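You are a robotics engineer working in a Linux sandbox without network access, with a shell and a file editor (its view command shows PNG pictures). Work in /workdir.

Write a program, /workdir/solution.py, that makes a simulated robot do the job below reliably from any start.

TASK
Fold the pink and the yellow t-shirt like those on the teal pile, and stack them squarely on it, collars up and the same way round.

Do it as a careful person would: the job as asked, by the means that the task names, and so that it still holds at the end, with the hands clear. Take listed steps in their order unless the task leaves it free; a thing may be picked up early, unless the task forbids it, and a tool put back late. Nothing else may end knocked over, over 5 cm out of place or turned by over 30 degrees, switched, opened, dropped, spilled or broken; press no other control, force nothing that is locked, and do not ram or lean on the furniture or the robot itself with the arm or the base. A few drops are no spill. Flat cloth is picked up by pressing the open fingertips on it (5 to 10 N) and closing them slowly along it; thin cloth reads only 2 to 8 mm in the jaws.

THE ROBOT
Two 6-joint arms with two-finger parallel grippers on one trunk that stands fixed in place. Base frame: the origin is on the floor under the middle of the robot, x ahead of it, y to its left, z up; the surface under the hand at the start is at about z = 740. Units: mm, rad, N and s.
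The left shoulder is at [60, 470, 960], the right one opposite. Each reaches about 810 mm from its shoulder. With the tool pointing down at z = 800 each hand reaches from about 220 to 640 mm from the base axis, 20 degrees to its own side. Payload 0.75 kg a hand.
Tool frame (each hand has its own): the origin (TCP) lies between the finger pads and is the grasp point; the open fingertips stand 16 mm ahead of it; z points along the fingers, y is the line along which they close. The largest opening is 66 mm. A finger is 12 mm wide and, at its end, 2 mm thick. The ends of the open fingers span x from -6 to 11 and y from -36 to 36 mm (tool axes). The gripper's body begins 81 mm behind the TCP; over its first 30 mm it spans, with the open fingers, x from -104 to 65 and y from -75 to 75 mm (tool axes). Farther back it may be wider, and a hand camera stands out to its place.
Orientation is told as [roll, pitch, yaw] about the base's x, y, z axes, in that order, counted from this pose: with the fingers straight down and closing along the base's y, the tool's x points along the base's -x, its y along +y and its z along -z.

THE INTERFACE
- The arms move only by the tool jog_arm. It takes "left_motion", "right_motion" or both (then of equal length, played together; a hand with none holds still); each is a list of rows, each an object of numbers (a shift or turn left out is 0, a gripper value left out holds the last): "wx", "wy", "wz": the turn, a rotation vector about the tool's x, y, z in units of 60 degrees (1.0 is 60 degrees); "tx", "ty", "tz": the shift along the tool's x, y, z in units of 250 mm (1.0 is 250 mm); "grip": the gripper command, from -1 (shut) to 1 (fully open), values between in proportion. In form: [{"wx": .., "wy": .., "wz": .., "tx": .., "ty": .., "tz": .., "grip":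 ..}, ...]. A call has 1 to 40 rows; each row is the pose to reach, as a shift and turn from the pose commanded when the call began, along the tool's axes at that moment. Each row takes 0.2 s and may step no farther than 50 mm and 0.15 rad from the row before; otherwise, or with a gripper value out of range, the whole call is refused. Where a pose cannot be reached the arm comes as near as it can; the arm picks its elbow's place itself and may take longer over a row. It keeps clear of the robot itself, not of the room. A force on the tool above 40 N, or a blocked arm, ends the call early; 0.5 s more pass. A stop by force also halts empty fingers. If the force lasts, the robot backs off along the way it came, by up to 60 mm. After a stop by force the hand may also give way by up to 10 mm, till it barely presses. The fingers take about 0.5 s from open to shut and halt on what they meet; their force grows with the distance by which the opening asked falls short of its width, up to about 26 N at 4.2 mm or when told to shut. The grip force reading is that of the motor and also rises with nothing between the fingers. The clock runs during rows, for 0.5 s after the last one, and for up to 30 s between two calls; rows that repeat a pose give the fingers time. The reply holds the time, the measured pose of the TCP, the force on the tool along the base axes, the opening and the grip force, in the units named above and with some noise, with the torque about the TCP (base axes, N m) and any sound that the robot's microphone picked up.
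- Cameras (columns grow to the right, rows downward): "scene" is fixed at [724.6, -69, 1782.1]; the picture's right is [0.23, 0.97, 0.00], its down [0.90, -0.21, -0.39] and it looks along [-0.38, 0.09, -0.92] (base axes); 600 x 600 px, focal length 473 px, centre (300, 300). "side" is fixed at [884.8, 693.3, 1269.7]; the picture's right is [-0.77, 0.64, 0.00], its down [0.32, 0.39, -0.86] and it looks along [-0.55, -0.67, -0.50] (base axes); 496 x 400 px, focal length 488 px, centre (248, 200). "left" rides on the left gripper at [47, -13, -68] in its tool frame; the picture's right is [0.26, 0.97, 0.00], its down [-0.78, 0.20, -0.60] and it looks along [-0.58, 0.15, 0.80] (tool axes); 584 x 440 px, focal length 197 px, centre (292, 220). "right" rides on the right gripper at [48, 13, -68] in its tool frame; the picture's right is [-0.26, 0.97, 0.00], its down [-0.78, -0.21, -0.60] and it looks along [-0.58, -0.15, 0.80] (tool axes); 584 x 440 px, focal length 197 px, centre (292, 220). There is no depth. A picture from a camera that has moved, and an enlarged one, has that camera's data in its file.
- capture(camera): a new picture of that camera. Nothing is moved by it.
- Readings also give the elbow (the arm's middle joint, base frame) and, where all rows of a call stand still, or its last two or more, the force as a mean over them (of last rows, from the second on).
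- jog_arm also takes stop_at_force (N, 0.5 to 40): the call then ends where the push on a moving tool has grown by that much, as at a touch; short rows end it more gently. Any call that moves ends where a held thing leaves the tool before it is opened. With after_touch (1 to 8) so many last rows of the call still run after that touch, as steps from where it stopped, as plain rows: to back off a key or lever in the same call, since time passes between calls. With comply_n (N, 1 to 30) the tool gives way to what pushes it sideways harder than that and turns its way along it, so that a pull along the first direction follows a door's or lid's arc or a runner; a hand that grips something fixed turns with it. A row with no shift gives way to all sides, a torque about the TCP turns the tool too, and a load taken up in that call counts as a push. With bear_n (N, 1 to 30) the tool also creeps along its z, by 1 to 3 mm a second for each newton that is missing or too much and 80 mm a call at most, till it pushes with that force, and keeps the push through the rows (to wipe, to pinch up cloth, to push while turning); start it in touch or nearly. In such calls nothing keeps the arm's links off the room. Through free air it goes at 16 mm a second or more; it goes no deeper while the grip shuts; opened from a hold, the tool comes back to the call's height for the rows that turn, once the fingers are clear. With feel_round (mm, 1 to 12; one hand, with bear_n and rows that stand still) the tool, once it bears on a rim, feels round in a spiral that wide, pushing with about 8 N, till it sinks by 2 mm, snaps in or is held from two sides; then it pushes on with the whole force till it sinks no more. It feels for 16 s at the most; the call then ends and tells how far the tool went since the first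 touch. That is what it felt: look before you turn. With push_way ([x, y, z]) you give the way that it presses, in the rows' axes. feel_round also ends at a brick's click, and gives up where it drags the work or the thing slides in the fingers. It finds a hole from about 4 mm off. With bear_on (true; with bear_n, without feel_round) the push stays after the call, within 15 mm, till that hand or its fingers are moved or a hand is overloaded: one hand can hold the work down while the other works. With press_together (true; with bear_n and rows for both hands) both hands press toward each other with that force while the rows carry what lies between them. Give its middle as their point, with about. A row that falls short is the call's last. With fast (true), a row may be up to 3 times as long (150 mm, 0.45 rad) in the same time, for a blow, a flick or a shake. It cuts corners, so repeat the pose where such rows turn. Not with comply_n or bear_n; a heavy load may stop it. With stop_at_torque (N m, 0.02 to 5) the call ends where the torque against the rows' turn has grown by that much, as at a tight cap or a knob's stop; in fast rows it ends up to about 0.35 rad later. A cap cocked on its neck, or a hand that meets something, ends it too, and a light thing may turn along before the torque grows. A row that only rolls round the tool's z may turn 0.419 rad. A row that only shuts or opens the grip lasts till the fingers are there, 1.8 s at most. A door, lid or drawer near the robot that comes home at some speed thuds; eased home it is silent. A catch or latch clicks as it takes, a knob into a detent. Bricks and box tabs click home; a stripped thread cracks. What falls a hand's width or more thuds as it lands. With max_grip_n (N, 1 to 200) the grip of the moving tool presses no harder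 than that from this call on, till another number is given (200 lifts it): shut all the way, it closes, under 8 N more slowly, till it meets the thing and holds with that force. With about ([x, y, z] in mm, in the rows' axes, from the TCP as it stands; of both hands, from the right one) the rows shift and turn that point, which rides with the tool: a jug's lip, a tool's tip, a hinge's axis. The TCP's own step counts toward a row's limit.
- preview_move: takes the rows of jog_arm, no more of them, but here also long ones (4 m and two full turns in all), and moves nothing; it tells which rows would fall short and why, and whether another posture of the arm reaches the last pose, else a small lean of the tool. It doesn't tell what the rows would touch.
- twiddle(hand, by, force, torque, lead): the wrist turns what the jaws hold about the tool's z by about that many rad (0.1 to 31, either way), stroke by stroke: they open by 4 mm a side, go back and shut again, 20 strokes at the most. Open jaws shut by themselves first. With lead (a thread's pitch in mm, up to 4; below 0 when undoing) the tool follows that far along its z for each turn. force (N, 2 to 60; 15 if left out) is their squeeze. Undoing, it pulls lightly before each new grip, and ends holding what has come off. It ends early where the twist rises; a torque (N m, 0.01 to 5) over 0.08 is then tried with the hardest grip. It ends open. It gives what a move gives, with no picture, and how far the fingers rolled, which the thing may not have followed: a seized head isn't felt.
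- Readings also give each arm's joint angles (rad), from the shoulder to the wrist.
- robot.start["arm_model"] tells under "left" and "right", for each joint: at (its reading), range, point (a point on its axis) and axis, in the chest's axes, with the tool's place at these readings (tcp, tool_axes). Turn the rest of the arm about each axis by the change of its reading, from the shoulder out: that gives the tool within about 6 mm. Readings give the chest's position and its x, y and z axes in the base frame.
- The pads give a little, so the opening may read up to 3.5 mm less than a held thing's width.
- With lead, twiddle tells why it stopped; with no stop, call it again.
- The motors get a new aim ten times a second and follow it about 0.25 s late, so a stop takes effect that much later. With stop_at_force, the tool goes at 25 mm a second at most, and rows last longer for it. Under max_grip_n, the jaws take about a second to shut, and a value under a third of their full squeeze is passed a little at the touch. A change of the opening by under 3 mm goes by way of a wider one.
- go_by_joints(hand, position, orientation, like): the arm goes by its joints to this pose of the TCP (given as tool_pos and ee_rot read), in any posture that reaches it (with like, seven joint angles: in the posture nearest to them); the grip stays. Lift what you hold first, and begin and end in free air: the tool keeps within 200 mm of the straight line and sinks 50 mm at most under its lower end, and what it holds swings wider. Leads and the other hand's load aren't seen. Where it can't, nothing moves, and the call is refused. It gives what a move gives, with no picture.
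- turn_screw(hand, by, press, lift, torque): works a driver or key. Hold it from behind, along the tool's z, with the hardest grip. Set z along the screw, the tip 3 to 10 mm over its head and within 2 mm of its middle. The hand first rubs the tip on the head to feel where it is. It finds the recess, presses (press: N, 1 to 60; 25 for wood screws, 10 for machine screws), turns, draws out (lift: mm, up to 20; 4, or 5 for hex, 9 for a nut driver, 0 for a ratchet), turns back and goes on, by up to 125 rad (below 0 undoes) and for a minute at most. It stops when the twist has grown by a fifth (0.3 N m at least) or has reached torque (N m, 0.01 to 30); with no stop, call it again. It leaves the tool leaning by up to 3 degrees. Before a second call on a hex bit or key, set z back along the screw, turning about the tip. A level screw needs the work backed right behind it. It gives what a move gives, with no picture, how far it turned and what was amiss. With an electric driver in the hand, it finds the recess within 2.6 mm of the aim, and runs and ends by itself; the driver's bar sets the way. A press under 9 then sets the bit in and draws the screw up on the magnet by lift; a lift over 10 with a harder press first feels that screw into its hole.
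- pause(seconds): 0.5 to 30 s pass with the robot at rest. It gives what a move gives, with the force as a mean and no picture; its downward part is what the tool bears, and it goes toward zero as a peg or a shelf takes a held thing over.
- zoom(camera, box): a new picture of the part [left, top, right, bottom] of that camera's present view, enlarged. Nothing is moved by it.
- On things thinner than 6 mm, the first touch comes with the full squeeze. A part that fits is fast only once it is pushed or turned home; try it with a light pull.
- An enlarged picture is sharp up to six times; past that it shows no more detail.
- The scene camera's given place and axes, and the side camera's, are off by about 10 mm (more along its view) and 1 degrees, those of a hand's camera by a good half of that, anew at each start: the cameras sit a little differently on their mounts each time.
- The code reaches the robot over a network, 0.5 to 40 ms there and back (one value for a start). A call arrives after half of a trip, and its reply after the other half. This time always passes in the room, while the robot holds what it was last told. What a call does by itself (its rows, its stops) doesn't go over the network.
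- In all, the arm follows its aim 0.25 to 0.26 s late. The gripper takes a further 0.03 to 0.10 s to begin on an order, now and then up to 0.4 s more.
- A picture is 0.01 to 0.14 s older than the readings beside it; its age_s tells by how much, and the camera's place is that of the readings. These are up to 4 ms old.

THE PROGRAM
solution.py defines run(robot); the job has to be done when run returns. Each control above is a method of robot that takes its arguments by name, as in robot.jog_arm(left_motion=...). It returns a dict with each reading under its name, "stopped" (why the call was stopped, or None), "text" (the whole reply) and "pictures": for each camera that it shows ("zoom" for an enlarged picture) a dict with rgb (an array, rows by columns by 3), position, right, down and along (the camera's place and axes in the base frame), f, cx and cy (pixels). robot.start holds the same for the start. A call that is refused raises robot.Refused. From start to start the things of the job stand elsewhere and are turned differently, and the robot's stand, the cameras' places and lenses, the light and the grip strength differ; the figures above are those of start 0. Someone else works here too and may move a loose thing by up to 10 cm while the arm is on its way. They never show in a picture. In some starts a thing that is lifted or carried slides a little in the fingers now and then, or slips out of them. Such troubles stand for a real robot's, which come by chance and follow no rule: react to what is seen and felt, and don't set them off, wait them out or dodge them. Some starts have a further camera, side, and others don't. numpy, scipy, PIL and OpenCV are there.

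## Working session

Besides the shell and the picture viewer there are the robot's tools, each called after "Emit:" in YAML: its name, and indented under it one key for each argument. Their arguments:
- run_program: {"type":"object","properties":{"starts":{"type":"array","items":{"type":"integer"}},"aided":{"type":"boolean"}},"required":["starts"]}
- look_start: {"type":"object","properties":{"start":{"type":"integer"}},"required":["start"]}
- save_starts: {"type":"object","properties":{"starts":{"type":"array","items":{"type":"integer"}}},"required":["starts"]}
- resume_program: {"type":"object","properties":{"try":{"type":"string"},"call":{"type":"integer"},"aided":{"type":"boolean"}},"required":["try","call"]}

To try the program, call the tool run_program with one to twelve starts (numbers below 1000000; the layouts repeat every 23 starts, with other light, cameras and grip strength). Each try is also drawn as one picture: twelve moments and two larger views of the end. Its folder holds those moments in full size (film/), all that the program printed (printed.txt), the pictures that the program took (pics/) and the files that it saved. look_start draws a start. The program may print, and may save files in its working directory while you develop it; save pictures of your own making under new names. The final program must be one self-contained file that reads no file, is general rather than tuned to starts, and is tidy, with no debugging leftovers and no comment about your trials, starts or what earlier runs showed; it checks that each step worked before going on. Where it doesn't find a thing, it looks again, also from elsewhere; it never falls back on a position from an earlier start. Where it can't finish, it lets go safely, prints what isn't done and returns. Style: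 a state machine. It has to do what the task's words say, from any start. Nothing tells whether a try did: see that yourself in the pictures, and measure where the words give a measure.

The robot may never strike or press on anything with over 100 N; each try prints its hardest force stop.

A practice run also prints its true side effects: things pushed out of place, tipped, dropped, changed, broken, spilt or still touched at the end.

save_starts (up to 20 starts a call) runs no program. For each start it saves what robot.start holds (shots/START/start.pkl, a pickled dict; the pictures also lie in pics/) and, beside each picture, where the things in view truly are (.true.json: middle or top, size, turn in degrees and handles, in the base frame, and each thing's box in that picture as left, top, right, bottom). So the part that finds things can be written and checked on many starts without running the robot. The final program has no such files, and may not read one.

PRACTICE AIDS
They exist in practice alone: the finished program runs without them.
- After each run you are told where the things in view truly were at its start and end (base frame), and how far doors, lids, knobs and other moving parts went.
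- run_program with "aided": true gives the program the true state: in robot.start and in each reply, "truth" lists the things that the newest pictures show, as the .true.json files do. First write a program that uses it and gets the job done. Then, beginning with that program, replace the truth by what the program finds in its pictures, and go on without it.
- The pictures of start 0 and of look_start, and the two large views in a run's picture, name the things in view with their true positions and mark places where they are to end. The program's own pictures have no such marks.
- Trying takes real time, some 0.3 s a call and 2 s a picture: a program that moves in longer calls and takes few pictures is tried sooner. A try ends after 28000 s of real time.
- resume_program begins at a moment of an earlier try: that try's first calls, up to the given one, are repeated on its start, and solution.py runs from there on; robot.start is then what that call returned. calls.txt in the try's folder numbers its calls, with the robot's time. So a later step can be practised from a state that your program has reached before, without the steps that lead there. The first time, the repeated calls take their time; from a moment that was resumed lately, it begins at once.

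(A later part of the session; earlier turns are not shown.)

```bash
cd /workdir; cat src/b_vision.py
```

```text
# -------------------------------------------------------------------- vision

MAP_ORIGIN, MAP_CELL, MAP_SIZE = vec(100, -850), 2., (475, 850)
PILE_LENGTH, PILE_WIDTH, PILE_HEIGHT = 212., 180., 42.


def seam(*corners):
    """Points 8 mm apart along a line on the flat shirt, each as (down from the collar, across from the middle)."""
    corners = np.array(corners, float)
    run = np.r_[0, np.cumsum(norm(np.diff(corners, axis=0)))]
    return np.stack([np.interp(np.arange(0, run[-1], 8), run, values) for values in corners.T], -1)


HEM_LINES = [seam((330, -156), (427, -155), (427, 155), (330, 156))]
SIDE_LINES = [seam((427, 0), (427, 155), (210, 158)),                                       # hem and side seam
              seam((45, 145), (25, 100), (15, 72), (9, 62), (0, 52), (6, 40), (12, 10))]    # shoulder and collar
CORNER_LINES = [seam((427, 0), (427, 155), (272, 157))]
SLEEVE_LINES = [seam((104, 244), (66, 187), (37, 128)), seam((104, 244), (186, 200), (183, 180))]


class Frame(namedtuple('Frame', 'origin angle hand', defaults=(1,))):
    """Axes on the table: the first points along angle, the second to its left, or its right with hand -1."""

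    @property
    def axes(self):
        return np.stack([toward(self.angle), self.hand * toward(self.angle + 90)])

    def point(self, along, across):
        return self.origin + np.stack(np.broadcast_arrays(along, across), -1) @ self.axes

    def local(self, points):
        return (points - self.origin) @ self.axes.T


Box = namedtuple('Box', 'frame length width')


def projection(picture):
    """The matrix that takes a point of the base frame to a pixel."""
    lens = np.array([[picture['f'], 0, picture['cx']], [0, picture['f'], picture['cy']], [0, 0, 1]])
    turn = np.stack([picture['right'], picture['down'], picture['along']])
    return lens @ np.c_[turn, -turn @ picture['position']]


def pixel(picture, point):
    u, v, depth = projection(picture) @ vec(*point, 1)
    return vec(u, v) / depth


def remounted(picture, error):
    """The picture with its camera shifted and turned by the six parts of the error."""
    turn = Rotation.from_rotvec(np.radians(error[3:])).as_matrix()
    return {**picture, 'position': picture['position'] + error[:3],
            **{axis: turn @ picture[axis] for axis in ('right', 'down', 'along')}}


def from_above(picture, height):
    """The picture as a map of the level plane at this height."""
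    x, y = MAP_ORIGIN
    plane = np.array([[MAP_CELL, 0, x], [0, MAP_CELL, y], [0, 0, TABLE_Z + height], [0, 0, 1]])
    rgb = cv2.GaussianBlur(np.maximum(picture['rgb'], 1).astype(np.uint8), (3, 3), .8)
    return cv2.warpPerspective(rgb, projection(picture) @ plane, MAP_SIZE,
                               flags=cv2.INTER_LINEAR | cv2.WARP_INVERSE_MAP)


def chroma(rgb):
    return -np.diff(np.log(rgb.astype(np.float32) + 4), axis=-1)


def cells(points):
    column, row = np.moveaxis(np.rint((points - MAP_ORIGIN) / MAP_CELL).astype(int), -1, 0)
    return row.clip(0, MAP_SIZE[1] - 1), column.clip(0, MAP_SIZE[0] - 1)


def points_of(mask):
    return np.argwhere(mask)[:, ::-1] * MAP_CELL + MAP_ORIGIN


def grid(first, second):
    return np.stack(np.meshgrid(first, second, indexing='ij'), -1)


def disc(radius):
    return cv2.getStructuringElement(cv2.MORPH_ELLIPSE, (2 * int(radius / MAP_CELL) + 1,) * 2)


def opened(mask, radius):
    return cv2.morphologyEx(mask.astype(np.uint8), cv2.MORPH_OPEN, disc(radius))


class Patch:
    """The cloth of one colour, seen from above."""

    def __init__(self, colour, height, coloured, hidden):
        self.colour, self.height = colour, height
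        contours, _ = cv2.findContours(cv2.morphologyEx(coloured, cv2.MORPH_CLOSE, disc(6)),
                                       cv2.RETR_EXTERNAL, cv2.CHAIN_APPROX_NONE)
        contour = max(contours, key=cv2.contourArea)
        self.mask = cv2.fillPoly(np.zeros_like(coloured), [contour], 1)
        self.outline = contour[:, 0] * MAP_CELL + MAP_ORIGIN
        self.hidden = cv2.dilate(hidden, disc(8)) > 0
        self.edges = self.outline[~self.hidden[cells(self.outline)]]
        self.points = points_of(self.mask)
        self.middle = self.points.mean(0)
        self.area = len(self.points) * MAP_CELL ** 2
        within, without = (cv2.distanceTransform(mask, cv2.DIST_L2, 5) for mask in (self.mask, 1 - self.mask))
        self.depth = (within - without) * MAP_CELL
        self.printed = np.zeros_like(coloured)

    def inside(self, point, depth, jaw=vec(0, 0)):
        """The point nearest to the given one that lies this deep in the cloth, as do those at jaw to either side."""
        room = np.min([self.depth[cells(self.points + k * jaw)] + 10 * abs(k) for k in (-1, 0, 1)], axis=0)
        deep = self.points[room >= min(depth, room.max())]
        return deep[norm(deep - point).argmin()]

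    def extent(self, frame, axis, position, band=8):
        """Where the cloth begins and ends along one axis of the frame, at a position on the other."""
        local = frame.local(self.points)
        distance = np.abs(local[:, 1 - axis] - position)
        values = local[distance < distance.min() + band, axis]
        return values.min(), values.max()

    def box(self, angle):
        """The rectangle that the cloth fills, its length taken along the side nearest to angle."""
        centre, _, turn = cv2.minAreaRect(self.outline.astype(np.float32))
        start = Frame(vec(*centre), angle + wrap(turn - angle, 90))

        def misfit(q):
            return (np.abs(Frame(q[:2], q[2]).local(self.outline)) - q[3:] / 2).max(1)

        size = np.ptp(start.local(self.outline), axis=0) - 10
        q = least_squares(misfit, [*centre, start.angle, *size], loss='soft_l1', f_scale=3).x
        return Box(Frame(q[:2], q[2]), *q[3:])

    def find(self, lines, anchor, hand, angles):
        """Lay lines of the flat shirt on the outline; gives the shirt's frame and the share of each line that fits."""
        line, starts = np.concatenate(lines), []
        inner = line + 25 * (vec(150, 0) - line) / norm(vec(150, 0) - line)[:, None]
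        for angle in angles:
            turned = Frame(vec(0, 0), angle, hand)
            origins = self.outline[::2, None] - turned.point(*anchor)
            on, beside = (self.depth[cells(origins + turned.point(*points.T))] for points in (line, inner))
            cost = (np.minimum(np.abs(on), 20) + 20 * (beside < 0)).mean(1)
            starts.append((cost.min(), *origins[cost.argmin(), 0], angle))

        def misfit(q, points=line):
            places = (Frame(q[:2], q[2], hand).point(*points.T) - MAP_ORIGIN) / MAP_CELL
            return ndimage.map_coordinates(self.depth, places.T[::-1], order=1, output=float, mode='nearest')

        q = least_squares(misfit, min(starts)[1:], loss='cauchy', f_scale=6, x_scale=[1, 1, .3]).x
        return Frame(q[:2], q[2], hand), [np.interp(np.abs(misfit(q, part)), [7, 20], [1, 0]).mean() for part in lines]

    def far_side(self):
        """Fit the far half of a shirt that lies across the table; its frame's second axis points away."""
        def merit(found):
            along, across = found[0].local(self.outline).T
            spilt = (along < -20) | (along > 450) | (across > np.where(along < 215, 265, 178))
            return vec(.65, .35) @ found[1] - spilt.mean()

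        return max((self.find(SIDE_LINES, (427, 140), hand, np.arange(-27, 28, 3) - 90 * hand) for hand in (1, -1)),
                   key=merit)

    def far_hem(self):
        """The shirt's frame if its hem is the far edge, or None."""
        frame, fits = self.find(HEM_LINES, (427, 140), 1, np.arange(-36, 37, 3))
        return frame if fits[0] > .9 and not self.hidden[cells(frame.point(427, vec(-150, 150)))].any() else None

    def far_corner(self):
        """The place of a hem corner that points away from the robot, or None."""
        frame, fits = self.find(CORNER_LINES, (427, 140), 1, np.arange(-78, -11, 3))
        corner = frame.point(427, 155)
        return corner if fits[0] > .9 and corner[0] > self.outline[:, 0].max() - 25 else None

    def far_sleeve(self):
        """The shirt's frame as given by a sleeve that sticks out from the far edge, or None."""
        for hand in (1, -1):
            frame, fits = self.find(SLEEVE_LINES, (98, 235), hand, 180 + hand * np.arange(-10, 111, 4))
            armpit, cuff = cells(frame.point(205, 180)), cells(frame.point(104, 244))
            if min(fits) > .85 and self.depth[armpit] < -5 and not (self.hidden[armpit] or self.hidden[cuff]):
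                return frame
        return None

    def print_share(self, frame, along, across):
        """How much of this part of the cloth shows the white print."""
        return self.printed[cells(frame.point(*grid(np.arange(*along, 2), np.arange(*across, 2)).T))].mean()


class Eyes:
    """The scene camera."""

    def __init__(self, robot):
        self.robot = robot
        self.error = np.zeros(6)
        self.whole = robot.start['pictures']['scene']
        self.tone, self.brightness = vec(0, 0), 0.

    def capture(self):
        self.whole = remounted(self.robot.capture(camera='scene')['pictures']['scene'], self.error)
        return self.whole

    def zoom(self, xy, size):
        u, v, depth = projection(self.whole) @ vec(*xy, TABLE_Z, 1)
        rows, columns = self.whole['rgb'].shape[:2]
        half = int(min(size / 2 * self.whole['f'] / depth, rows / 2, columns / 2))
        u, v = int(np.clip(u / depth, half, columns - half)), int(np.clip(v / depth, half, rows - half))
        reply = self.robot.zoom(camera='scene', box=[u - half, v - half, u + half, v + half])
        return remounted(reply['pictures']['zoom'], self.error)

    def survey_table(self):
        """Learn the table's colour and give the x of its near edge."""
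        view = from_above(self.capture(), 0)
        top = view[cells(grid(np.arange(470, 780, 6), np.arange(-250, 250, 6)))].reshape(-1, 3)
        top = top[top[:, 1] > .75 * np.percentile(top[:, 1], 75)]
        self.tone, self.brightness = np.median(chroma(top), 0), np.median(top[:, 1])
        xs = np.arange(130, 560, 2.)
        profile = np.median(view[cells(grid(xs, np.arange(-110, 110, 2)))], axis=1)
        unlike = 3 * norm(chroma(profile) - self.tone) + np.abs(np.log((profile[:, 1] + 4) / self.brightness))
        step = np.minimum(unlike[:-6], .8) - unlike[6:]
        beyond = np.maximum.accumulate(unlike[::-1])[::-1][6:]
        return xs[3:-3][(step - beyond).argmax()]

    def patch(self, picture, colour, height):
        view = from_above(picture, height)
        red, yellow = np.moveaxis(chroma(view) - self.tone, -1, 0)
        strength = {'yellow': np.where(red > -.15, yellow / .64, 0),
                    'pink': np.where((red > .08) & (yellow < .05), (red - yellow) / .66, 0),
                    'teal': -red / .85}[colour]
        strength = strength * np.interp(view[..., 1], [240, 252], [1, 2])       # glare washes colours out
        lit = view.max(-1) > .27 * self.brightness
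        sure = opened((strength > .3) & lit, 8) > 0
        if sure.sum() * MAP_CELL ** 2 < 2500:
            return None
        level = min(1, np.percentile(strength[sure], 35))
        coloured = opened((strength > .45 * level) & lit, 4)
        dark = view.max(-1) < np.where(yellow < -.1, .8, .45) * self.brightness        # the arms are black and grey
        patch = Patch(colour, height, coloured, opened(dark & (coloured == 0), 6))
        patch.printed = (strength < .55 * level) & (view[..., 1] > .8 * self.brightness) & (patch.depth > 4)
        return patch

    def look(self, colour, height=4.):
        """The cloth of this colour, from an enlarged picture, or None."""
        rough = self.patch(self.capture(), colour, height)
        if rough is None:
            return None
        low, high = rough.outline.min(0), rough.outline.max(0)
        return self.patch(self.zoom((low + high) / 2, norm(high - low) + 100), colour, height)

    def require_unmoved(self, patch):
        now = self.patch(self.capture(), patch.colour, patch.height)
        if now and (cv2.dilate(patch.mask | patch.hidden, disc(10))[cells(now.points)] == 0).sum() > 350:
            raise Mishap(f'the {patch.colour} cloth has been moved')

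    def fingertip(self, picture, pose):
        """The pixel at which the picture shows the tips of shut fingers, or None."""
        tip = pose.tip
        sight = tip - picture['position']
        forward = unit((pose.axes[:, 2] - sight * pose.axes[2, 2] / sight[2])[:2])
        view = from_above(picture, tip[2] - TABLE_Z)
        black = (view.max(-1) < .5 * self.brightness) & (np.ptp(view, axis=-1) < .25 * view.max(-1) + 4)
        around = cv2.circle(np.zeros(black.shape, np.uint8), [int(i) for i in cells(tip[:2])[::-1]], 35, 1, -1)
        parts, count = ndimage.label(black & (around > 0))
        if not count:
            return None
        dark = points_of(parts == 1 + np.bincount(parts.ravel())[1:].argmax())
        ahead = dark @ forward
        end = dark[ahead > ahead.max() - 6]
        if len(dark) < 100 or norm(np.ptp(end, axis=0)) > 26 or norm(end - tip[:2]).max() > 67:
            return None
        return pixel(picture, vec(*(end.mean(0) + 4 * forward), tip[2]))

    def pile(self, patch):
        """The frame of the pile's top, along it toward the collar; a part of the pile in view is enough."""
        if len(patch.edges) < 60:
            raise Mishap('too little of the pile is in view')
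        camera = self.whole['position']
        shrink = (patch.colour == 'teal') * (PILE_HEIGHT - 8) / (camera[2] - TABLE_Z)       # its sides show as well
        half = vec(PILE_LENGTH, PILE_WIDTH) / 2

        def misfit(q):
            frame = Frame(q[:2], q[2])
            below, local = frame.local(camera[:2]), frame.local(patch.edges)
            high, low = half + shrink * np.maximum(0, below - half), -half + shrink * np.minimum(0, below + half)
            return np.maximum(local - high, low - local).max(1)

        corner = vec(patch.edges[:, 0].min() + half[0], patch.edges[:, 1].max() - half[1])
        q = least_squares(misfit, [*corner, 0], loss='cauchy', f_scale=3).x
        return Frame(q[:2], q[2])


def fit_errors(sightings, touches):
    """The joint offsets and the camera error that best explain where fingertips were seen and met the table."""
    usual = vec(*[1.1, .6, .6, 2.7, 2.7] * 2, 7, 7, 15, .7, .7, .7)

    def split(q):
        return dict(zip(HANDS, (q * usual)[:10].reshape(2, 5))), (q * usual)[10:]

    def misfit(q, tolerance):
        offsets, error = split(q)
        seen = [(pixel(remounted(picture, error), with_joints_turned(h, pose, offsets[h]).tip) - spot) * 900 / picture['f']
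                for h, pose, picture, spot in sightings]
        felt = [with_joints_turned(h, pose, offsets[h]).lowest - TABLE_Z for h, pose in touches]
        misses = [vec(1.5 * miss) for miss in felt] + seen
        return np.concatenate([1.5 * q, *(miss / (1 + (norm(miss) / tolerance) ** 2) ** .4 for miss in misses)])

    q = np.zeros(16)
    for tolerance in 12, 4:
        q = least_squares(misfit, q, args=(tolerance,), ftol=1e-3).x
    return split(q)
```

```bash
cd /workdir; sed -n 1,420p src/c_job.py
```

```text
# ----------------------------------------------------------------- the job

NEAREST_X = 235.
FOLDED_HEIGHT = 21.
SCOOP_DEPTH = 48.           # how far from its open end a folded shirt is held
MAX_PICKS, MAX_SPREADS, MAX_TURNS, MAX_RETRIES = 8, 11, 6, 3
SLIDE_STEP = 30
LOOSE, FOLDED, STACKED = range(3)


class Shirt:
    def __init__(self, colour):
        self.colour = colour
        self.stage = LOOSE
        self.hand = None        # the hand on whose side it is shaken out
        self.keeper = None      # the hand that took hold of it last
        self.by_side = False    # whether the hands hold a hem corner and the shoulder above it
        self.shift = 0.         # how far to the left it is laid down next
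        self.span = 0.          # distance between the hands with the cloth taut
        self.collar = 0.        # direction in which the collar lies
        self.box = None         # its outline once it is folded
        self.set_aside = False
        self.tidy = False
        self.visits = Counter()


class Job:
    """A state machine: each state is a method that returns the next state, or None at the end."""

    def __init__(self, robot):
        self.arms, self.eyes = Arms(robot), Eyes(robot)
        self.shirts = [Shirt('pink'), Shirt('yellow')]
        self.edge = self.near = 0.      # x of the table's edge, and of the nearest place to work at
        self.free = None                # a bare place on the table
        self.home = self.pile = None    # the pile's own place, and its frame while it is away from there
        self.layers = ['teal']
        self.lean = vec(0, 0)           # from the pile's middle to that of its top layer
        self.given_up = False

    @property
    def shirt(self):
        """The shirt that is dealt with next."""
        return min(self.shirts, key=lambda shirt: (shirt.stage, shirt.set_aside))

    @property
    def top(self):
        return PILE_HEIGHT + FOLDED_HEIGHT * (len(self.layers) - 1)

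    @property
    def ready_place(self):
        """Where a folded shirt lies to be taken up by both hands."""
        x = max(self.edge + 92, 435)
        return vec(x, min(165, crossing(x - 58) + 42))

    @property
    def stacking_place(self):
        x = max(self.edge + 70, 430)
        return vec(x, -min(195, crossing(x + 52, 58) + 55))

    def run(self, state):
        failures = Counter()
        while state:
            try:
                failures[state], state = 0, state()
            except Mishap as mishap:
                print(f'{state.__name__}: {mishap}')
                failures[state] += 1
                state = self.recover(state, failures[state])

    def recover(self, state, failures):
        """The state to go on with after this one has failed so many times in a row."""
        shaking_out = state in (self.pick, self.trail, self.stretch, self.spread, self.first_side)
        if shaking_out and len(self.arms.holding()) == 1 and self.shirt.visits['trail'] < MAX_RETRIES:
            return self.trail
        self.put_down()
        if shaking_out:
            return self.plan
        if state in (self.turn_over, self.second_side, self.halve):
            return state if failures < MAX_RETRIES else self.plan
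        if state in (self.smooth, self.flip):
            return self.swing if state == self.smooth else self.inspect
        if failures < MAX_RETRIES:
            return state
        if state in (self.calibrate, self.make_room):
            return self.plan
        self.given_up = True
        return self.report if state in (self.survey, self.return_pile) else self.plan

    def plan(self):
        """Choose the next part of the job."""
        stage = self.shirt.stage
        if stage == FOLDED and not self.given_up:
            return self.bring if self.pile else self.fetch_pile
        if self.pile:
            return self.return_pile
        return self.pick if stage == LOOSE and not self.given_up else self.report

    def report(self):
        for shirt in self.shirts:
            if shirt.stage != STACKED or not shirt.tidy:
                lack = ('folded and stacked', 'stacked', 'lying squarely on the pile')[shirt.stage]
                print(f'not done: the {shirt.colour} shirt is not {lack}')
        if self.pile:
            print('not done: the pile is not back in its place')

    # ------------------------------------------------------------ helpers

    def lift_hands(self, held):
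        """Raise both hands; those that hold nothing open first and then go aside."""
        aim, empty = self.arms.aim, [h for h in HANDS if h not in held]
        self.arms.move(Leg({h: aim[h].shifted(z=3) for h in empty}, 0., rows=3),
                       Leg({h: at(h, aim[h].tip[:2], max(180, aim[h].tip[2] - TABLE_Z)) for h in HANDS}), aside(*empty))

    def put_down(self):
        """Lay down what the hands hold, open them and clear the table."""
        arms = self.arms
        for _ in range(MAX_RETRIES):
            try:
                held = arms.holding()
                self.lift_hands(held)
                if held:
                    ys = {h: 110 * SIDE[h] * (len(held) - 1) + 90 * bool(self.pile) for h in held}
                    arms.move(Leg({h: at(h, (self.near + 170, ys[h]), 480) for h in held}),
                              Leg({h: at(h, (self.near + 70, ys[h]), 30) for h in held}))
                    arms.release(*held)
                return
            except Mishap as mishap:
                print(f'put_down: {mishap}')

    def see(self, colour=None, height=4.):
        colour, arms = colour or self.shirt.colour, self.arms
        patch = self.eyes.look(colour, height)
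        if patch is None and len(arms.holding()) < 2:
            arms.move(parked(*(h for h in HANDS if not arms.holds(h))))
            patch = self.eyes.look(colour, height)
        if patch is None:
            raise Mishap(f'no {colour} cloth is in view')
        return patch

    def pinch(self, patch, wishes, opening=.1, top=0.):
        """Pinch cloth that lies at the height top; wishes gives (point, heading, tilt) for each hand."""
        arms, push = self.arms, 1.
        for attempt in range(MAX_RETRIES):
            grip, touching, poses = opening + .15 * attempt, {}, {}
            for hand, (point, *posture) in wishes.items():
                jaw = at(hand, point, top, *posture).axes[:2, 1] * 16.5 * (grip + 1)
                point = patch.inside(point, 8 + 3 * attempt, jaw)
                if overreach(hand, point) > 25:
                    raise Mishap(f'the cloth at {point.round()} is beyond the {hand} hand')
                touching[hand], poses[hand] = (pressing(hand, point, top, share, *posture) for share in (.1, push))
            if not attempt:
                arms.move(Leg(raised(touching, 90), grip, step=110), Leg(raised(touching, 45)))
                if not arms.holding():
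                    self.eyes.require_unmoved(patch)
            reopen = [Leg({h: arms.aim[h].shifted(z=12) for h in wishes}, grip, rows=2)] if attempt else []
            try:
                arms.move(*reopen, Leg(raised(touching, 22)), Leg(touching), Leg(poses), Leg(raised(poses, -1), SHUT))
                push += .1
            except Mishap:
                push -= .2
                continue
            least = TWO_LAYERS if attempt < MAX_RETRIES - 1 else HELD_WIDTH
            wishes = {h: wish for h, wish in wishes.items() if arms.opening(h) < least}
            if not wishes:
                return
        raise Mishap('the fingers did not catch the cloth')

    def pinch_both(self, patch, wishes, opening=.1):
        """Pinch with both hands or with neither, so that the cloth stays as it lies."""
        try:
            self.pinch(patch, wishes, opening)
        except Mishap:
            if self.arms.holding():
                self.arms.let_go(*self.arms.holding())
            raise

    def laying_x(self, margin):
        """Where the hands end when they lay the shirt down, so that its far side stays in reach."""
        return self.near + margin - np.interp(self.near, [350, 420], [0, 35])

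    def lay(self, ends, hang, end_height=6.):
        """Let the shirt, which hangs this long, touch down far out and draw it toward the robot up to ends."""
        def both(ahead, height, step=70.):
            return Leg({h: at(h, ends[h] + vec(ahead, 0), height) for h in HANDS}, step=step)

        out = min(hang + 60, *(farthest_x(h, ends[h][1], hang + 30) - ends[h][0] for h in HANDS))
        self.arms.move(both(out - 80, hang + 20), both(out, hang + 50), rest(3), both(out, hang + 20),
                       both(55, end_height + 65, 55),
                       Leg({h: at(h, ends[h], end_height, radial(h, ends[h]) / 2) for h in HANDS}, step=40))
        self.arms.require_hold(*HANDS)

    def fold_over(self, ways, outward=1.):
        """Carry what the hands hold over in an arc; outward is how far the fingers point away from the shoulder."""
        def arc(hand, k):
            xy = self.arms.measured(hand).tip[:2] + ways[hand] * (2 * k + 1 - np.cos(np.pi * k)) / 4
            return at(hand, xy, .4 * norm(ways[hand]) * np.sin(np.pi * k) + 12 * k, outward * radial(hand, xy))

        self.arms.move(*(Leg({h: arc(h, k) for h in ways}, step=45) for k in np.linspace(0, 1, 9)[1:]))

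    def slide(self, hand, patch, start, goal, top, heading):
        """Press the open fingertips on a thing this high and draw it along."""
        def above(xy, height, **leg):
            return Leg(raised({hand: at(hand, xy, top, heading, 25)}, height), OPEN, **leg)

        def on(xy, **leg):
            return Leg({hand: pressing(hand, xy, top - 8, 1, heading, 25)}, step=SLIDE_STEP, **leg)

        arms = self.arms
        arms.move(above(start, 110, step=110), above(start, 45, rows=2))
        self.eyes.require_unmoved(patch)
        arms.move(above(start, 0, rows=2), on(start, rows=2))
        began = arms.measured(hand).tip[:2]
        arms.move(*map(on, np.linspace(start, goal, 4)[1:]))
        arms.move(on(goal + np.clip(goal - start - (arms.measured(hand).tip[:2] - began), -45, 45)))
        end = arms.measured(hand).tip[:2]
        arms.move(above(end, 20, rows=2), above(end, 120), parked(hand))

    def slide_pile(self, goal, tolerance):
        """Slide the pile until its top layer lies at the goal; gives that layer's frame."""
        def in_reach(xy):
            return xy - max(0, overreach(RIGHT, xy) + 8) * toward(radial(RIGHT, xy))

        for _ in range(5):
            patch = self.see(self.layers[-1], self.top - 3)
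            frame = self.eyes.pile(patch)
            start = end = frame.origin
            if norm(goal - start) < tolerance:
                return frame
            if norm(in_reach(goal) - in_reach(start)) < 70:
                end = goal
            elif overreach(RIGHT, start) > 15:
                end = in_reach(start) - 10 * toward(radial(RIGHT, start))
            else:
                end = in_reach(start + 1.04 * (goal - start))
            offset = max(in_reach(start) - start, in_reach(end) - end, key=norm)
            self.slide(RIGHT, patch, start + offset, end + offset, self.top - 6 * (len(self.layers) - 1), 20)
        raise Mishap('the pile does not slide into place')

    # ------------------------------------------------------------ getting ready

    def survey(self):
        """Find the table's edge, the shirts and a free place between them."""
        self.arms.move(parked(*HANDS))
        self.edge = self.eyes.survey_table()
        self.near = max(self.edge, 250)
        spans = {shirt: self.see(shirt.colour).outline[:, 1] for shirt in self.shirts}
        left, right = self.shirts = sorted(spans, key=lambda shirt: -spans[shirt].mean())
        left.hand, right.hand = HANDS
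        self.free = vec(max(self.edge + 80, 410), np.clip((spans[left].min() + spans[right].max()) / 2, -50, 50))
        return self.calibrate

    def feel_table(self, poses):
        """Lower the shut fingers step by step until the table holds them; gives each hand's reading there."""
        arms, touches = self.arms, {}
        arms.move(Leg(raised(poses, 70), SHUT, step=110), Leg(raised(poses, 22), rows=2))
        for height in range(15, -42, -7):
            before = {h: arms.measured(h).tip[2] for h in poses if h not in touches}
            if before:
                arms.move(Leg({h: poses[h].shifted(z=height) for h in before}))
                touches.update({h: arms.read(h) for h in before
                                if before[h] - arms.measured(h).tip[2] < 2.5 and arms.support(h) > 5})
        arms.move(Leg(raised(poses, 70)))
        return touches.items()

    def calibrate(self):
        """Show the fingertips to the camera and touch the table, to learn the errors of the joints and the camera."""
        arms, eyes, (x, y) = self.arms, self.eyes, self.free
        sightings, touches = [], []
        for roll, places in ((-90, [(620, 320, 45), (x + 70, 215, 5)]),
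                             (90, [(x + 40, 300, -90), (690, 110, -55), (x + 20, 75, -95)])):
            arms.move(aside(*HANDS))
            for out, across, heading in places:
                arms.move(Leg({h: at(h, (out, across * SIDE[h]), 170, heading * SIDE[h], 80, roll * SIDE[h])
                               for h in HANDS}, SHUT, step=110), rest(1))
                picture = eyes.zoom((out, 0), 2.5 * across + 330)
                sightings += [(h, arms.read(h), picture, eyes.fingertip(picture, arms.read(h))) for h in HANDS]
        sightings = [sighting for sighting in sightings if sighting[3] is not None]
        arms.move(Leg({h: at(h, (x, y + 130 * SIDE[h]), 200) for h in HANDS}, step=110))
        for out, across, heading, tilt in ((0, 110, -45, -10), (0, 70, -90, 45), (60, 80, -40, 40), (50, 110, 5, 30)):
            touches += self.feel_table({h: at(h, (x + out, y + across * SIDE[h]), 0, heading * SIDE[h], tilt)
                                        for h in HANDS})
        arms.move(aside(*HANDS), parked(*HANDS))
        offsets, eyes.error = fit_errors(sightings, touches)
        arms.set_offsets(offsets)
        self.edge = eyes.survey_table()
        self.near = max(self.edge, 250)
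        return self.make_room

    def make_room(self):
        """Slide the waiting shirt outward, off the part of the table that folding needs."""
        waiting = self.shirts[1]
        patch, side = self.see(waiting.colour, 15), SIDE[waiting.hand]
        lack = np.interp(self.near, [300, 440], [320, 390]) - (side * patch.outline[:, 1]).min()
        if lack > 20:
            start = patch.middle - vec(0, 30 * side)
            self.slide(waiting.hand, patch, start, start + vec(0, side * lack), 14, 0)
        return self.plan

    # ------------------------------------------------------------ shaking out

    def pick(self):
        """Pinch the tip of cloth that sticks out most."""
        shirt = self.shirt
        shirt.visits = Counter(pick=shirt.visits['pick'] + 1, flip=shirt.visits['flip'])
        if shirt.visits['pick'] > MAX_PICKS:
            self.given_up = True
            return self.plan
        patch = self.see(height=8)
        for hand in shirt.hand, OTHER[shirt.hand]:
            outline = patch.edges[(patch.edges[:, 0] > max(self.edge, 205)) & (overreach(hand, patch.edges) < 0)]
            if len(outline):
                tip = outline[norm(outline - patch.middle).argmax()]
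                self.pinch(patch, {hand: (patch.inside(tip, 14),)}, .4)
                return self.trail
        self.arms.move(parked(*HANDS))
        raise Mishap('no part of the shirt is seen in reach')

    def trail(self):
        """Hang the shirt from one hand, trail it on the table and pinch its far end with the other."""
        arms, shirt = self.arms, self.shirt
        shirt.visits['trail'] += 1
        if not arms.holding() or shirt.visits['trail'] > MAX_RETRIES:
            raise Mishap('no good hold was found')
        hand = arms.holding()[0]
        other, side = OTHER[hand], SIDE[hand]
        x, y = np.clip(self.edge + 130, 370, 545), -110 * side
        way, height = (np.interp(x, [450, 545], [570, 530]), 35) if hand == shirt.hand else (470, 100)
        self.lift_hands([hand])
        arms.move(Leg({hand: at(hand, (x - 30, y + 250 * side), 530)}, step=90), Leg({hand: at(hand, (x, y), 525)}),
                  rest(4), Leg({hand: at(hand, (x, y + 70 * side), 445)}, step=50),
                  Leg({hand: at(hand, (max(x, self.edge + 130), y + way * side), height, -45 * side, 20)}, step=60))
        arms.require_hold(hand)
        patch = self.see(height=8)
        outline = patch.edges[(patch.edges[:, 0] > max(self.edge, NEAREST_X)) & (overreach(other, patch.edges) < 15)]
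        if not len(outline):
            raise Mishap('the trailing end is out of reach')
        self.pinch(patch, {other: (outline[norm(outline - arms.aim[hand].tip[:2]).argmax()],)}, .15)
        shirt.keeper, shirt.by_side, shirt.shift = other, False, 0.
        return self.stretch

    def stretch(self):
        """Draw the hands apart until the cloth is taut, to learn how far apart they hold it."""
        arms, shirt = self.arms, self.shirt
        asked, lift = 335 if shirt.by_side else 300, [Leg(raised(arms.aim, 90))]
        while True:
            arms.move(*lift, Leg({h: at(h, (self.near / 2 + 350, SIDE[h] * asked / 2), 360, -30 * SIDE[h], 50)
                                  for h in HANDS}, rows=2, step=80), rest(1))
            if len(arms.holding()) == 1:
                return self.trail
            arms.require_hold(*HANDS)
            shirt.span = arms.span()
            if asked - shirt.span > 30 or asked > 520:
                shirt.visits['lay'] = 0
                return self.spread
            asked, lift = shirt.span + 66, []

    def next_hold(self, patch):
        """Which hand shifts to which point, whether the shirt is then held by one side, and where to lay it next."""
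        shirt, aim, hem, sleeve = self.shirt, self.arms.aim, patch.far_hem(), patch.far_sleeve()
        if hem:
            hand = OTHER[shirt.hand]
            lack = 95 - crossing(aim[hand].tip[0] + 240)
            return hand, hem.point(427, 155 * SIDE[hand]), False, -SIDE[hand] * np.clip(lack, 0, 150)
        if sleeve:
            return LEFT if sleeve.axes[:, 1].sum() < 0 else RIGHT, sleeve.point(55, 148), True, 0.
        corner = patch.far_corner()
        if corner is not None and shirt.span > 440:
            return min(HANDS, key=lambda h: norm(corner - aim[h].tip[:2]) - 40 * (h == shirt.keeper)), corner, True, 0.
        outline = patch.edges if len(patch.edges) else patch.outline
        return OTHER[shirt.keeper], outline[outline[:, 0].argmax()], False, 0.

    def spread(self):
        """Lay the shirt out and shift one hand, until it lies open with a side seam toward the robot."""
        arms, shirt = self.arms, self.shirt
        shirt.visits.update(['spread', 'lay'])
        if shirt.visits['spread'] > MAX_SPREADS:
            raise Mishap('no side of the shirt was found')
        hang = 370 if shirt.by_side else np.interp(shirt.span, [380, 440], [420, 330])
        self.lay({h: vec(self.laying_x(25), shirt.shift + SIDE[h] * max(110, shirt.span / 2 - 11)) for h in HANDS},
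                 hang, 12)
        patch = self.see()
        frame, fits = patch.far_side()
        flat = fits[0] > .8 and fits[1] > .6 and abs(wrap(frame.angle - 90, 180)) < 27
        if patch.area > 72000 and (flat or shirt.by_side and (patch.far_sleeve() or patch.area > 95000)):
            arms.release(*HANDS)
            return self.turn_over
        hand, point, by_side, shift = self.next_hold(patch)
        point = patch.inside(point, 14)
        lack = 25 - crossing(point[0]) - SIDE[hand] * point[1]
        nearer = np.clip(shirt.shift + SIDE[hand] * .8 * lack, -170, 170)
        if overreach(hand, point) > 12 and shirt.visits['lay'] < 3 and abs(nearer - shirt.shift) > 20:
            shirt.shift = nearer
            arms.move(Leg(raised(arms.aim, 90)))
            return self.spread
        arms.let_go(hand)
        if overreach(hand, point) > 25 or norm(point - arms.aim[OTHER[hand]].tip[:2]) < 190:
            return self.trail
        self.pinch(patch, {hand: (point,)})
        shirt.keeper, shirt.by_side, shirt.shift = hand, by_side, shift
        return self.stretch

    # ------------------------------------------------------------ folding

    def turn_over(self):
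        """Take the shirt by its far side, to turn it until it lies flat and face up, and then once more."""
        shirt, patch = self.shirt, self.see()
        (frame, fits), sleeve = patch.far_side(), patch.far_sleeve()
        shirt.visits['turn'] += 1
        ready = min(fits) > .75 and patch.area > 100000 and patch.print_share(frame, (75, 215), (-25, 60)) > .02
        if min(fits) < .6:
            frame = sleeve
        if frame is None or patch.area < 65000 or shirt.visits['turn'] > MAX_TURNS:
            return self.plan
        shoulder = (np.clip(patch.extent(frame, 0, 108)[0], 15, 70) + 14, 108) if ready else (50, 132)
        points = frame.point(*shoulder), patch.outline[frame.local(patch.outline).sum(1).argmax()]
        points = dict(zip(HANDS, sorted(points, key=lambda point: -point[1])))
        self.pinch_both(patch, {h: (points[h], radial(h, points[h]) / 3) for h in HANDS}, .15)
        shirt.by_side, shirt.shift, shirt.collar = True, 20 * np.sign(frame.axes[0, 1]), frame.angle + 180
        return self.first_side if ready else self.stretch
```

```bash
cd /workdir; sed -n '421,$p' src/c_job.py
```

```text
    def first_side(self):
        """Lay the shirt face down with the near sleeve on top, and fold the near hem corner in."""
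        arms, at_hem = self.arms, RIGHT if toward(self.shirt.collar)[1] > 0 else LEFT
        y, half = np.interp(self.near, [300, 440], [-20, -90]) * SIDE[at_hem], arms.span() / 2 - 4
        arms.move(Leg(raised(arms.aim, 60)))
        arms.require_hold(*HANDS)
        self.lay({h: vec(self.laying_x(5 if h == at_hem else 45), y + SIDE[h] * half) for h in HANDS}, 350)
        frame, fits = self.see().far_side()
        if fits[0] > .6:
            flap = np.clip(-frame.local(arms.measured(at_hem).tip[:2])[1] - 92, 30, 65)
            self.fold_over({at_hem: 2 * flap * frame.axes[1]}, .5)
        arms.release(*HANDS)
        return self.second_side

    def second_side(self):
        """Fold the far side and its sleeve in, until the shirt is as wide as the pile."""
        arms, shirt, patch = self.arms, self.shirt, self.see()
        frame, fits = patch.far_side()
        folds = vec(*(patch.extent(frame, 1, down)[0] for down in (90, 250, 370)))
        local = frame.local(patch.outline)
        cuff = patch.outline[np.where(np.abs(local[:, 0] - 120) < 55, local[:, 1], 0).argmax()]
        tucked = frame.local(cuff)[1] < 180 and shirt.visits['turn'] < 4
        if min(fits) < .6 or folds.min() < -122 or folds.max() > -60 or np.ptp(folds) > 35 or tucked:
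            return self.turn_over
        at_hem = LEFT if frame.axes[0, 1] > 0 else RIGHT
        starts = {at_hem: frame.point(np.clip(patch.extent(frame, 0, 138)[1], 390, 445) - 14, 148),
                  OTHER[at_hem]: patch.inside(cuff, 14)}
        for h in HANDS:
            starts[h][0] = min(starts[h][0], farthest_x(h, starts[h][1], 0) + 8)
        self.pinch_both(patch, {h: (starts[h],) for h in HANDS})
        held = {h: frame.local(arms.measured(h).tip[:2])[1] for h in HANDS}
        self.fold_over({h: -np.interp(held[h], [120, 140, 250], [50, 75, 210]) * frame.axes[1] for h in HANDS})
        for _ in range(2):
            strip = self.see()
            goals = np.clip(folds + PILE_WIDTH, 78, 106) + np.clip(strip.extent(frame, 1, 250)[0] - folds[1], -40, 0)
            spare = {at_hem: strip.extent(frame, 1, 370)[1] - goals[2], OTHER[at_hem]: strip.extent(frame, 1, 90)[1] - goals[0]}
            arms.move(Leg({h: arms.aim[h].shifted(*-np.clip(1.7 * spare[h], 0, 30) * frame.axes[1]) for h in HANDS}, step=15))
        arms.release(*HANDS)
        shirt.collar = frame.angle + 180
        return self.halve

    def halve(self):
        """Fold the hem over onto the shoulders."""
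        arms, shirt, patch = self.arms, self.shirt, self.see(height=8)
        frame, length, width = patch.box(shirt.collar + 180)
        if not (370 < length < 470 and 150 < width < 220):
            return self.plan
        far = LEFT if frame.axes[0, 1] > 0 else RIGHT
        near, side = OTHER[far], SIDE[far]
        frame = frame._replace(hand=-side)
        low, high = patch.extent(frame, 1, length / 2 - 25)
        across = {near: low + 18, far: high - 18}
        posture = {near: (75 * side, 46), far: (-70 * side, 30)}
        corners = {h: frame.point(patch.extent(frame, 0, across[h])[1] - 16, across[h]) for h in HANDS}
        self.pinch_both(patch, {h: (corners[h], *posture[h]) for h in HANDS}, .3)

        def hem_at(along, height):
            return Leg({h: at(h, frame.point(along, .92 * across[h]), height, *posture[h]) for h in HANDS}, step=45)

        drawn = (min(195, crossing(corners[near][0], 230) - 5) - side * frame.origin[1])
        arms.move(Leg(raised(arms.aim, 50)), hem_at(drawn - 15, 150), hem_at(drawn, 230))
        arms.require_hold(*HANDS)
        collar = np.percentile(frame.local(self.see().outline)[:, 0], 1)
        arms.move(*(hem_at(collar + 250 - 152 * np.sin(a), 180 * np.cos(a) + 20 * np.sin(a))
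                    for a in np.radians([0, 20, 40, 60, 75, 90])))
        arms.require_hold(*HANDS)
        arms.release(*HANDS)
        return self.smooth

    def smooth(self):
        """Hold the fold down with one hand and stroke the hem flat with the other."""
        frame, length, _ = self.see(height=12).box(self.shirt.collar)
        hand = LEFT if frame.axes[0, 1] > 0 else RIGHT
        other, side = OTHER[hand], SIDE[hand]

        def stroking(along, across, height):
            return {hand: at(hand, frame.point(along - length / 2, across), height, -75 * side, 35)}

        for across in -42, 42:
            holding = {other: at(other, frame.point(22 - length / 2, across / 2), 0, 75 * side, 45)}
            self.arms.move(Leg({**raised(holding, 90), **stroking(110, across, 100)}, OPEN, step=110),
                           Leg({**holding, **stroking(90, across, 22)}, step=30),
                           Leg(stroking(length + 35, across, 18), step=25),
                           Leg({**raised(holding, 90), **stroking(length + 55, across, 100)}))
        self.arms.move(aside(*HANDS))
        return self.swing

    def swing(self):
        """Turn the folded shirt with two fingertips until it lies ready, its open end toward the robot."""
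        shirt, patch = self.shirt, self.see(height=12)
        frame, length, width = patch.box(shirt.collar)
        shirt.visits['swing'] += 1
        if not (165 < length < 255 and 150 < width < 225) or shirt.visits['swing'] > 5:
            shirt.stage = LOOSE
            return self.plan
        shirt.collar, turn, way = frame.angle, 1.07 * wrap(180 - frame.angle), self.ready_place - frame.origin
        more_to_fold = any(other.stage == LOOSE for other in self.shirts if other is not shirt)
        if abs(turn) < 10 + 10 * more_to_fold and (norm(way) < 30 or more_to_fold):
            shirt.visits['swing'] = 0
            if more_to_fold:
                return self.set_aside
            shirt.stage, shirt.set_aside = FOLDED, False
            return self.scoop if self.pile else self.plan
        first = frame.angle + 45 + 90 * round((45 - turn / 2 - frame.angle) / 90) if abs(turn) > 40 else 90 - turn / 2

        def tips(k):
            spoke = (78 if abs(turn) > 40 else 68) * toward(first + k * turn)
            return {h: at(h, frame.origin + k * (way + 10 * unit(way)) + SIDE[h] * spoke, -8, -70 * SIDE[h], 38)
                    for h in HANDS}

        self.arms.move(Leg(raised(tips(0), 100), SHUT, step=110), Leg(raised(tips(0), 55)))
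        self.eyes.require_unmoved(patch)
        self.arms.move(Leg(tips(0), rows=3), *(Leg(tips(k), step=30) for k in np.linspace(0, 1, 7)[1:]),
                       Leg(raised(tips(1), 100)), aside(*HANDS))
        shirt.collar = 180.
        return self.swing

    def set_aside(self):
        """Slide the first folded shirt out of the way of the second."""
        shirt, patch = self.shirt, self.see(height=12)
        goal = vec(max(425, self.edge + 105), 500)
        self.slide(LEFT, patch, patch.middle, goal, 7, -20)
        shirt.stage, shirt.set_aside = FOLDED, True
        return self.plan

    # ------------------------------------------------------------ stacking

    def fetch_pile(self):
        """Slide the pile to where both hands reach it."""
        self.arms.move(parked(*HANDS))
        if self.home is None:
            self.home = self.eyes.pile(self.see('teal', PILE_HEIGHT - 3)).origin
        self.pile = Frame(self.home, 0)
        top = self.slide_pile(self.stacking_place + self.lean, 22)
        self.pile = Frame(top.origin - self.lean, top.angle)
        return self.plan

    def bring(self):
        """Slide a folded shirt that was set aside back to the pile."""
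        patch = self.see(height=12)
        if norm(patch.middle - self.ready_place) > 70:
            self.slide(LEFT, patch, patch.middle, self.ready_place, 7, -20)
        return self.swing

    def scoop(self):
        """Slip a finger under each side of the folded shirt and shut the hands."""
        arms, shirt, patch = self.arms, self.shirt, self.see(height=12)
        frame, length, width = shirt.box = patch.box(0)
        shirt.visits['scoop'] += 1
        along, inside = SCOOP_DEPTH - length / 2, width / 2 - 36
        across = outside = max(width / 2, *np.abs(patch.extent(frame, 1, along, 14))) + 13
        arms.move(sides(frame, along, outside + 45, 170, 20, 90, grip=.85, step=100),
                  sides(frame, along, outside, 70, 52, 90, 60))
        self.eyes.require_unmoved(patch)
        arms.move(sides(frame, along, outside, 20, 52, 90, 60), sides(frame, along, outside, -7, 52, 90, 60, rows=3))
        eased = {h: np.clip((arms.support(h) - 9) / 2, -3, arms.lag(h)[2] - 3) for h in HANDS}

        def grazing(half):
            return {h: pose.shifted(z=eased[h]) for h, pose in sides(frame, along, half, -7, 52, 90, 60).poses.items()}

        try:
            for _ in range(14):
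                arms.move(Leg(grazing(across), step=10))
                stuck = [h for h in HANDS if norm(arms.lag(h)[:2]) > 11]
                eased.update({h: eased[h] + 1.5 for h in stuck})
                if not stuck and across == inside:
                    break
                across = across if stuck else max(inside, across - 13)
            arms.move(Leg(grazing(across + 1), SHUT))
            if min(map(arms.opening, HANDS)) < (BOTH_HALVES if shirt.visits['scoop'] < MAX_RETRIES else TWO_LAYERS):
                raise Mishap('the fingers did not get under the shirt')
        except Mishap:
            arms.move(Leg(raised(arms.aim, 4), .85), Leg(raised(grazing(outside + 10), 8), step=20))
            raise
        return self.flip

    def flip(self):
        """Draw the shirt taut and roll the hands over, so that it comes down on the pile face up, its fold first."""
        arms, pile, top, (frame, length, width) = self.arms, self.pile, self.top, self.shirt.box
        start, hang = SCOOP_DEPTH - length / 2, length - SCOOP_DEPTH
        end = length / 2 - SCOOP_DEPTH - 3
        try:
            for half in width / 2 - vec(32, 23, 14, 6):
                arms.move(sides(frame, start, half, 45, 72, 90, step=20))
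                if 2 * half - arms.span() > 15:
                    break
            half = arms.span() / 2 + 2
            arms.move(sides(frame, start + 30, half, 120, 85, 120), sides(frame, start + 60, half, top + hang + 30, 85, 170),
                      sides(pile, end - hang - 18, half, top + hang + 36, 85, 180), rest(2))
            arms.require_hold(*HANDS)
            skew = (arms.lag(LEFT) - arms.lag(RIGHT)) * vec(.5, 0, .5)
            legs = [sides(pile, end - back, half, top + height, tilt, roll) for back, height, tilt, roll in
                    ((hang + 18, hang - 4, 85, 195), (.63 * hang, .82 * hang, 82, 225), (.21 * hang, .46 * hang, 77, 255),
                     (0, 17, 70, 270))]
            arms.move(*(Leg({h: leg.poses[h].shifted(*-SIDE[h] * skew) for h in HANDS}, step=35) for leg in legs))
        finally:
            self.withdraw()
        return self.inspect

    def withdraw(self):
        """Draw the rolled hands out sideways, each while the other holds the shirt in place, and roll them back."""
        arms, held = self.arms, dict(self.arms.aim)
        middle = (held[LEFT].tip + held[RIGHT].tip) / 2
        here = Frame(middle[:2], self.pile.angle)

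        def off(hand, outward, up):
            return {hand: held[hand].shifted(*outward * SIDE[hand] * here.axes[1], up)}

        arms.move(Leg(off(LEFT, 0, 1), AJAR, rows=3), Leg(off(LEFT, 60, 9), step=20), Leg(off(LEFT, 60, 50)),
                  Leg(off(LEFT, -5, 50), SHUT), Leg(off(LEFT, -5, -13), step=25),
                  Leg(off(RIGHT, 0, 1), AJAR, rows=3), Leg(off(RIGHT, 60, 9), step=20),
                  Leg({**off(LEFT, 5, 60), **off(RIGHT, 75, 60)}),
                  *(sides(here, 0, 190, middle[2] - TABLE_Z + 170, 60, roll, step=100) for roll in (220, 110)), parked(*HANDS))

    def inspect(self):
        """See whether the shirt lies folded and face up, squarely on the pile."""
        shirt, pile, patch = self.shirt, self.pile, self.see(height=self.top + 15)
        frame, length, width = patch.box(pile.angle)
        shirt.visits['flip'] += 1
        shirt.tidy = (norm(frame.origin - pile.origin) < 32 and abs(frame.angle - pile.angle) < 13
                      and 172 < length < 245 and 150 < width < 215 and patch.print_share(frame, (-90, 30), (-45, 45)) > .03)
        if not shirt.tidy and shirt.visits['flip'] < MAX_RETRIES:
            return self.unstack
        shirt.stage, self.lean = STACKED, frame.origin - pile.origin
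        self.layers.append(shirt.colour)
        return self.plan

    def unstack(self):
        """Take a shirt that came down badly off the pile, to fold it anew."""
        patch = self.see(height=self.top)
        point = patch.inside(self.pile.point(-20, 40), 20)
        if np.abs(self.pile.local(point)).max() < PILE_WIDTH / 2:
            self.pinch(patch, {RIGHT: (point,)}, top=self.top + 4)
            self.arms.move(Leg({RIGHT: at(RIGHT, point, self.top + 480)}))
            self.put_down()
        self.shirt.stage = LOOSE
        return self.plan

    def return_pile(self):
        """Slide the pile back to where it was."""
        self.arms.move(parked(*HANDS))
        self.slide_pile(self.home + self.lean, 18)
        self.pile = None
        return self.plan


def run(robot):
    job = Job(robot)
    job.run(job.survey)
```

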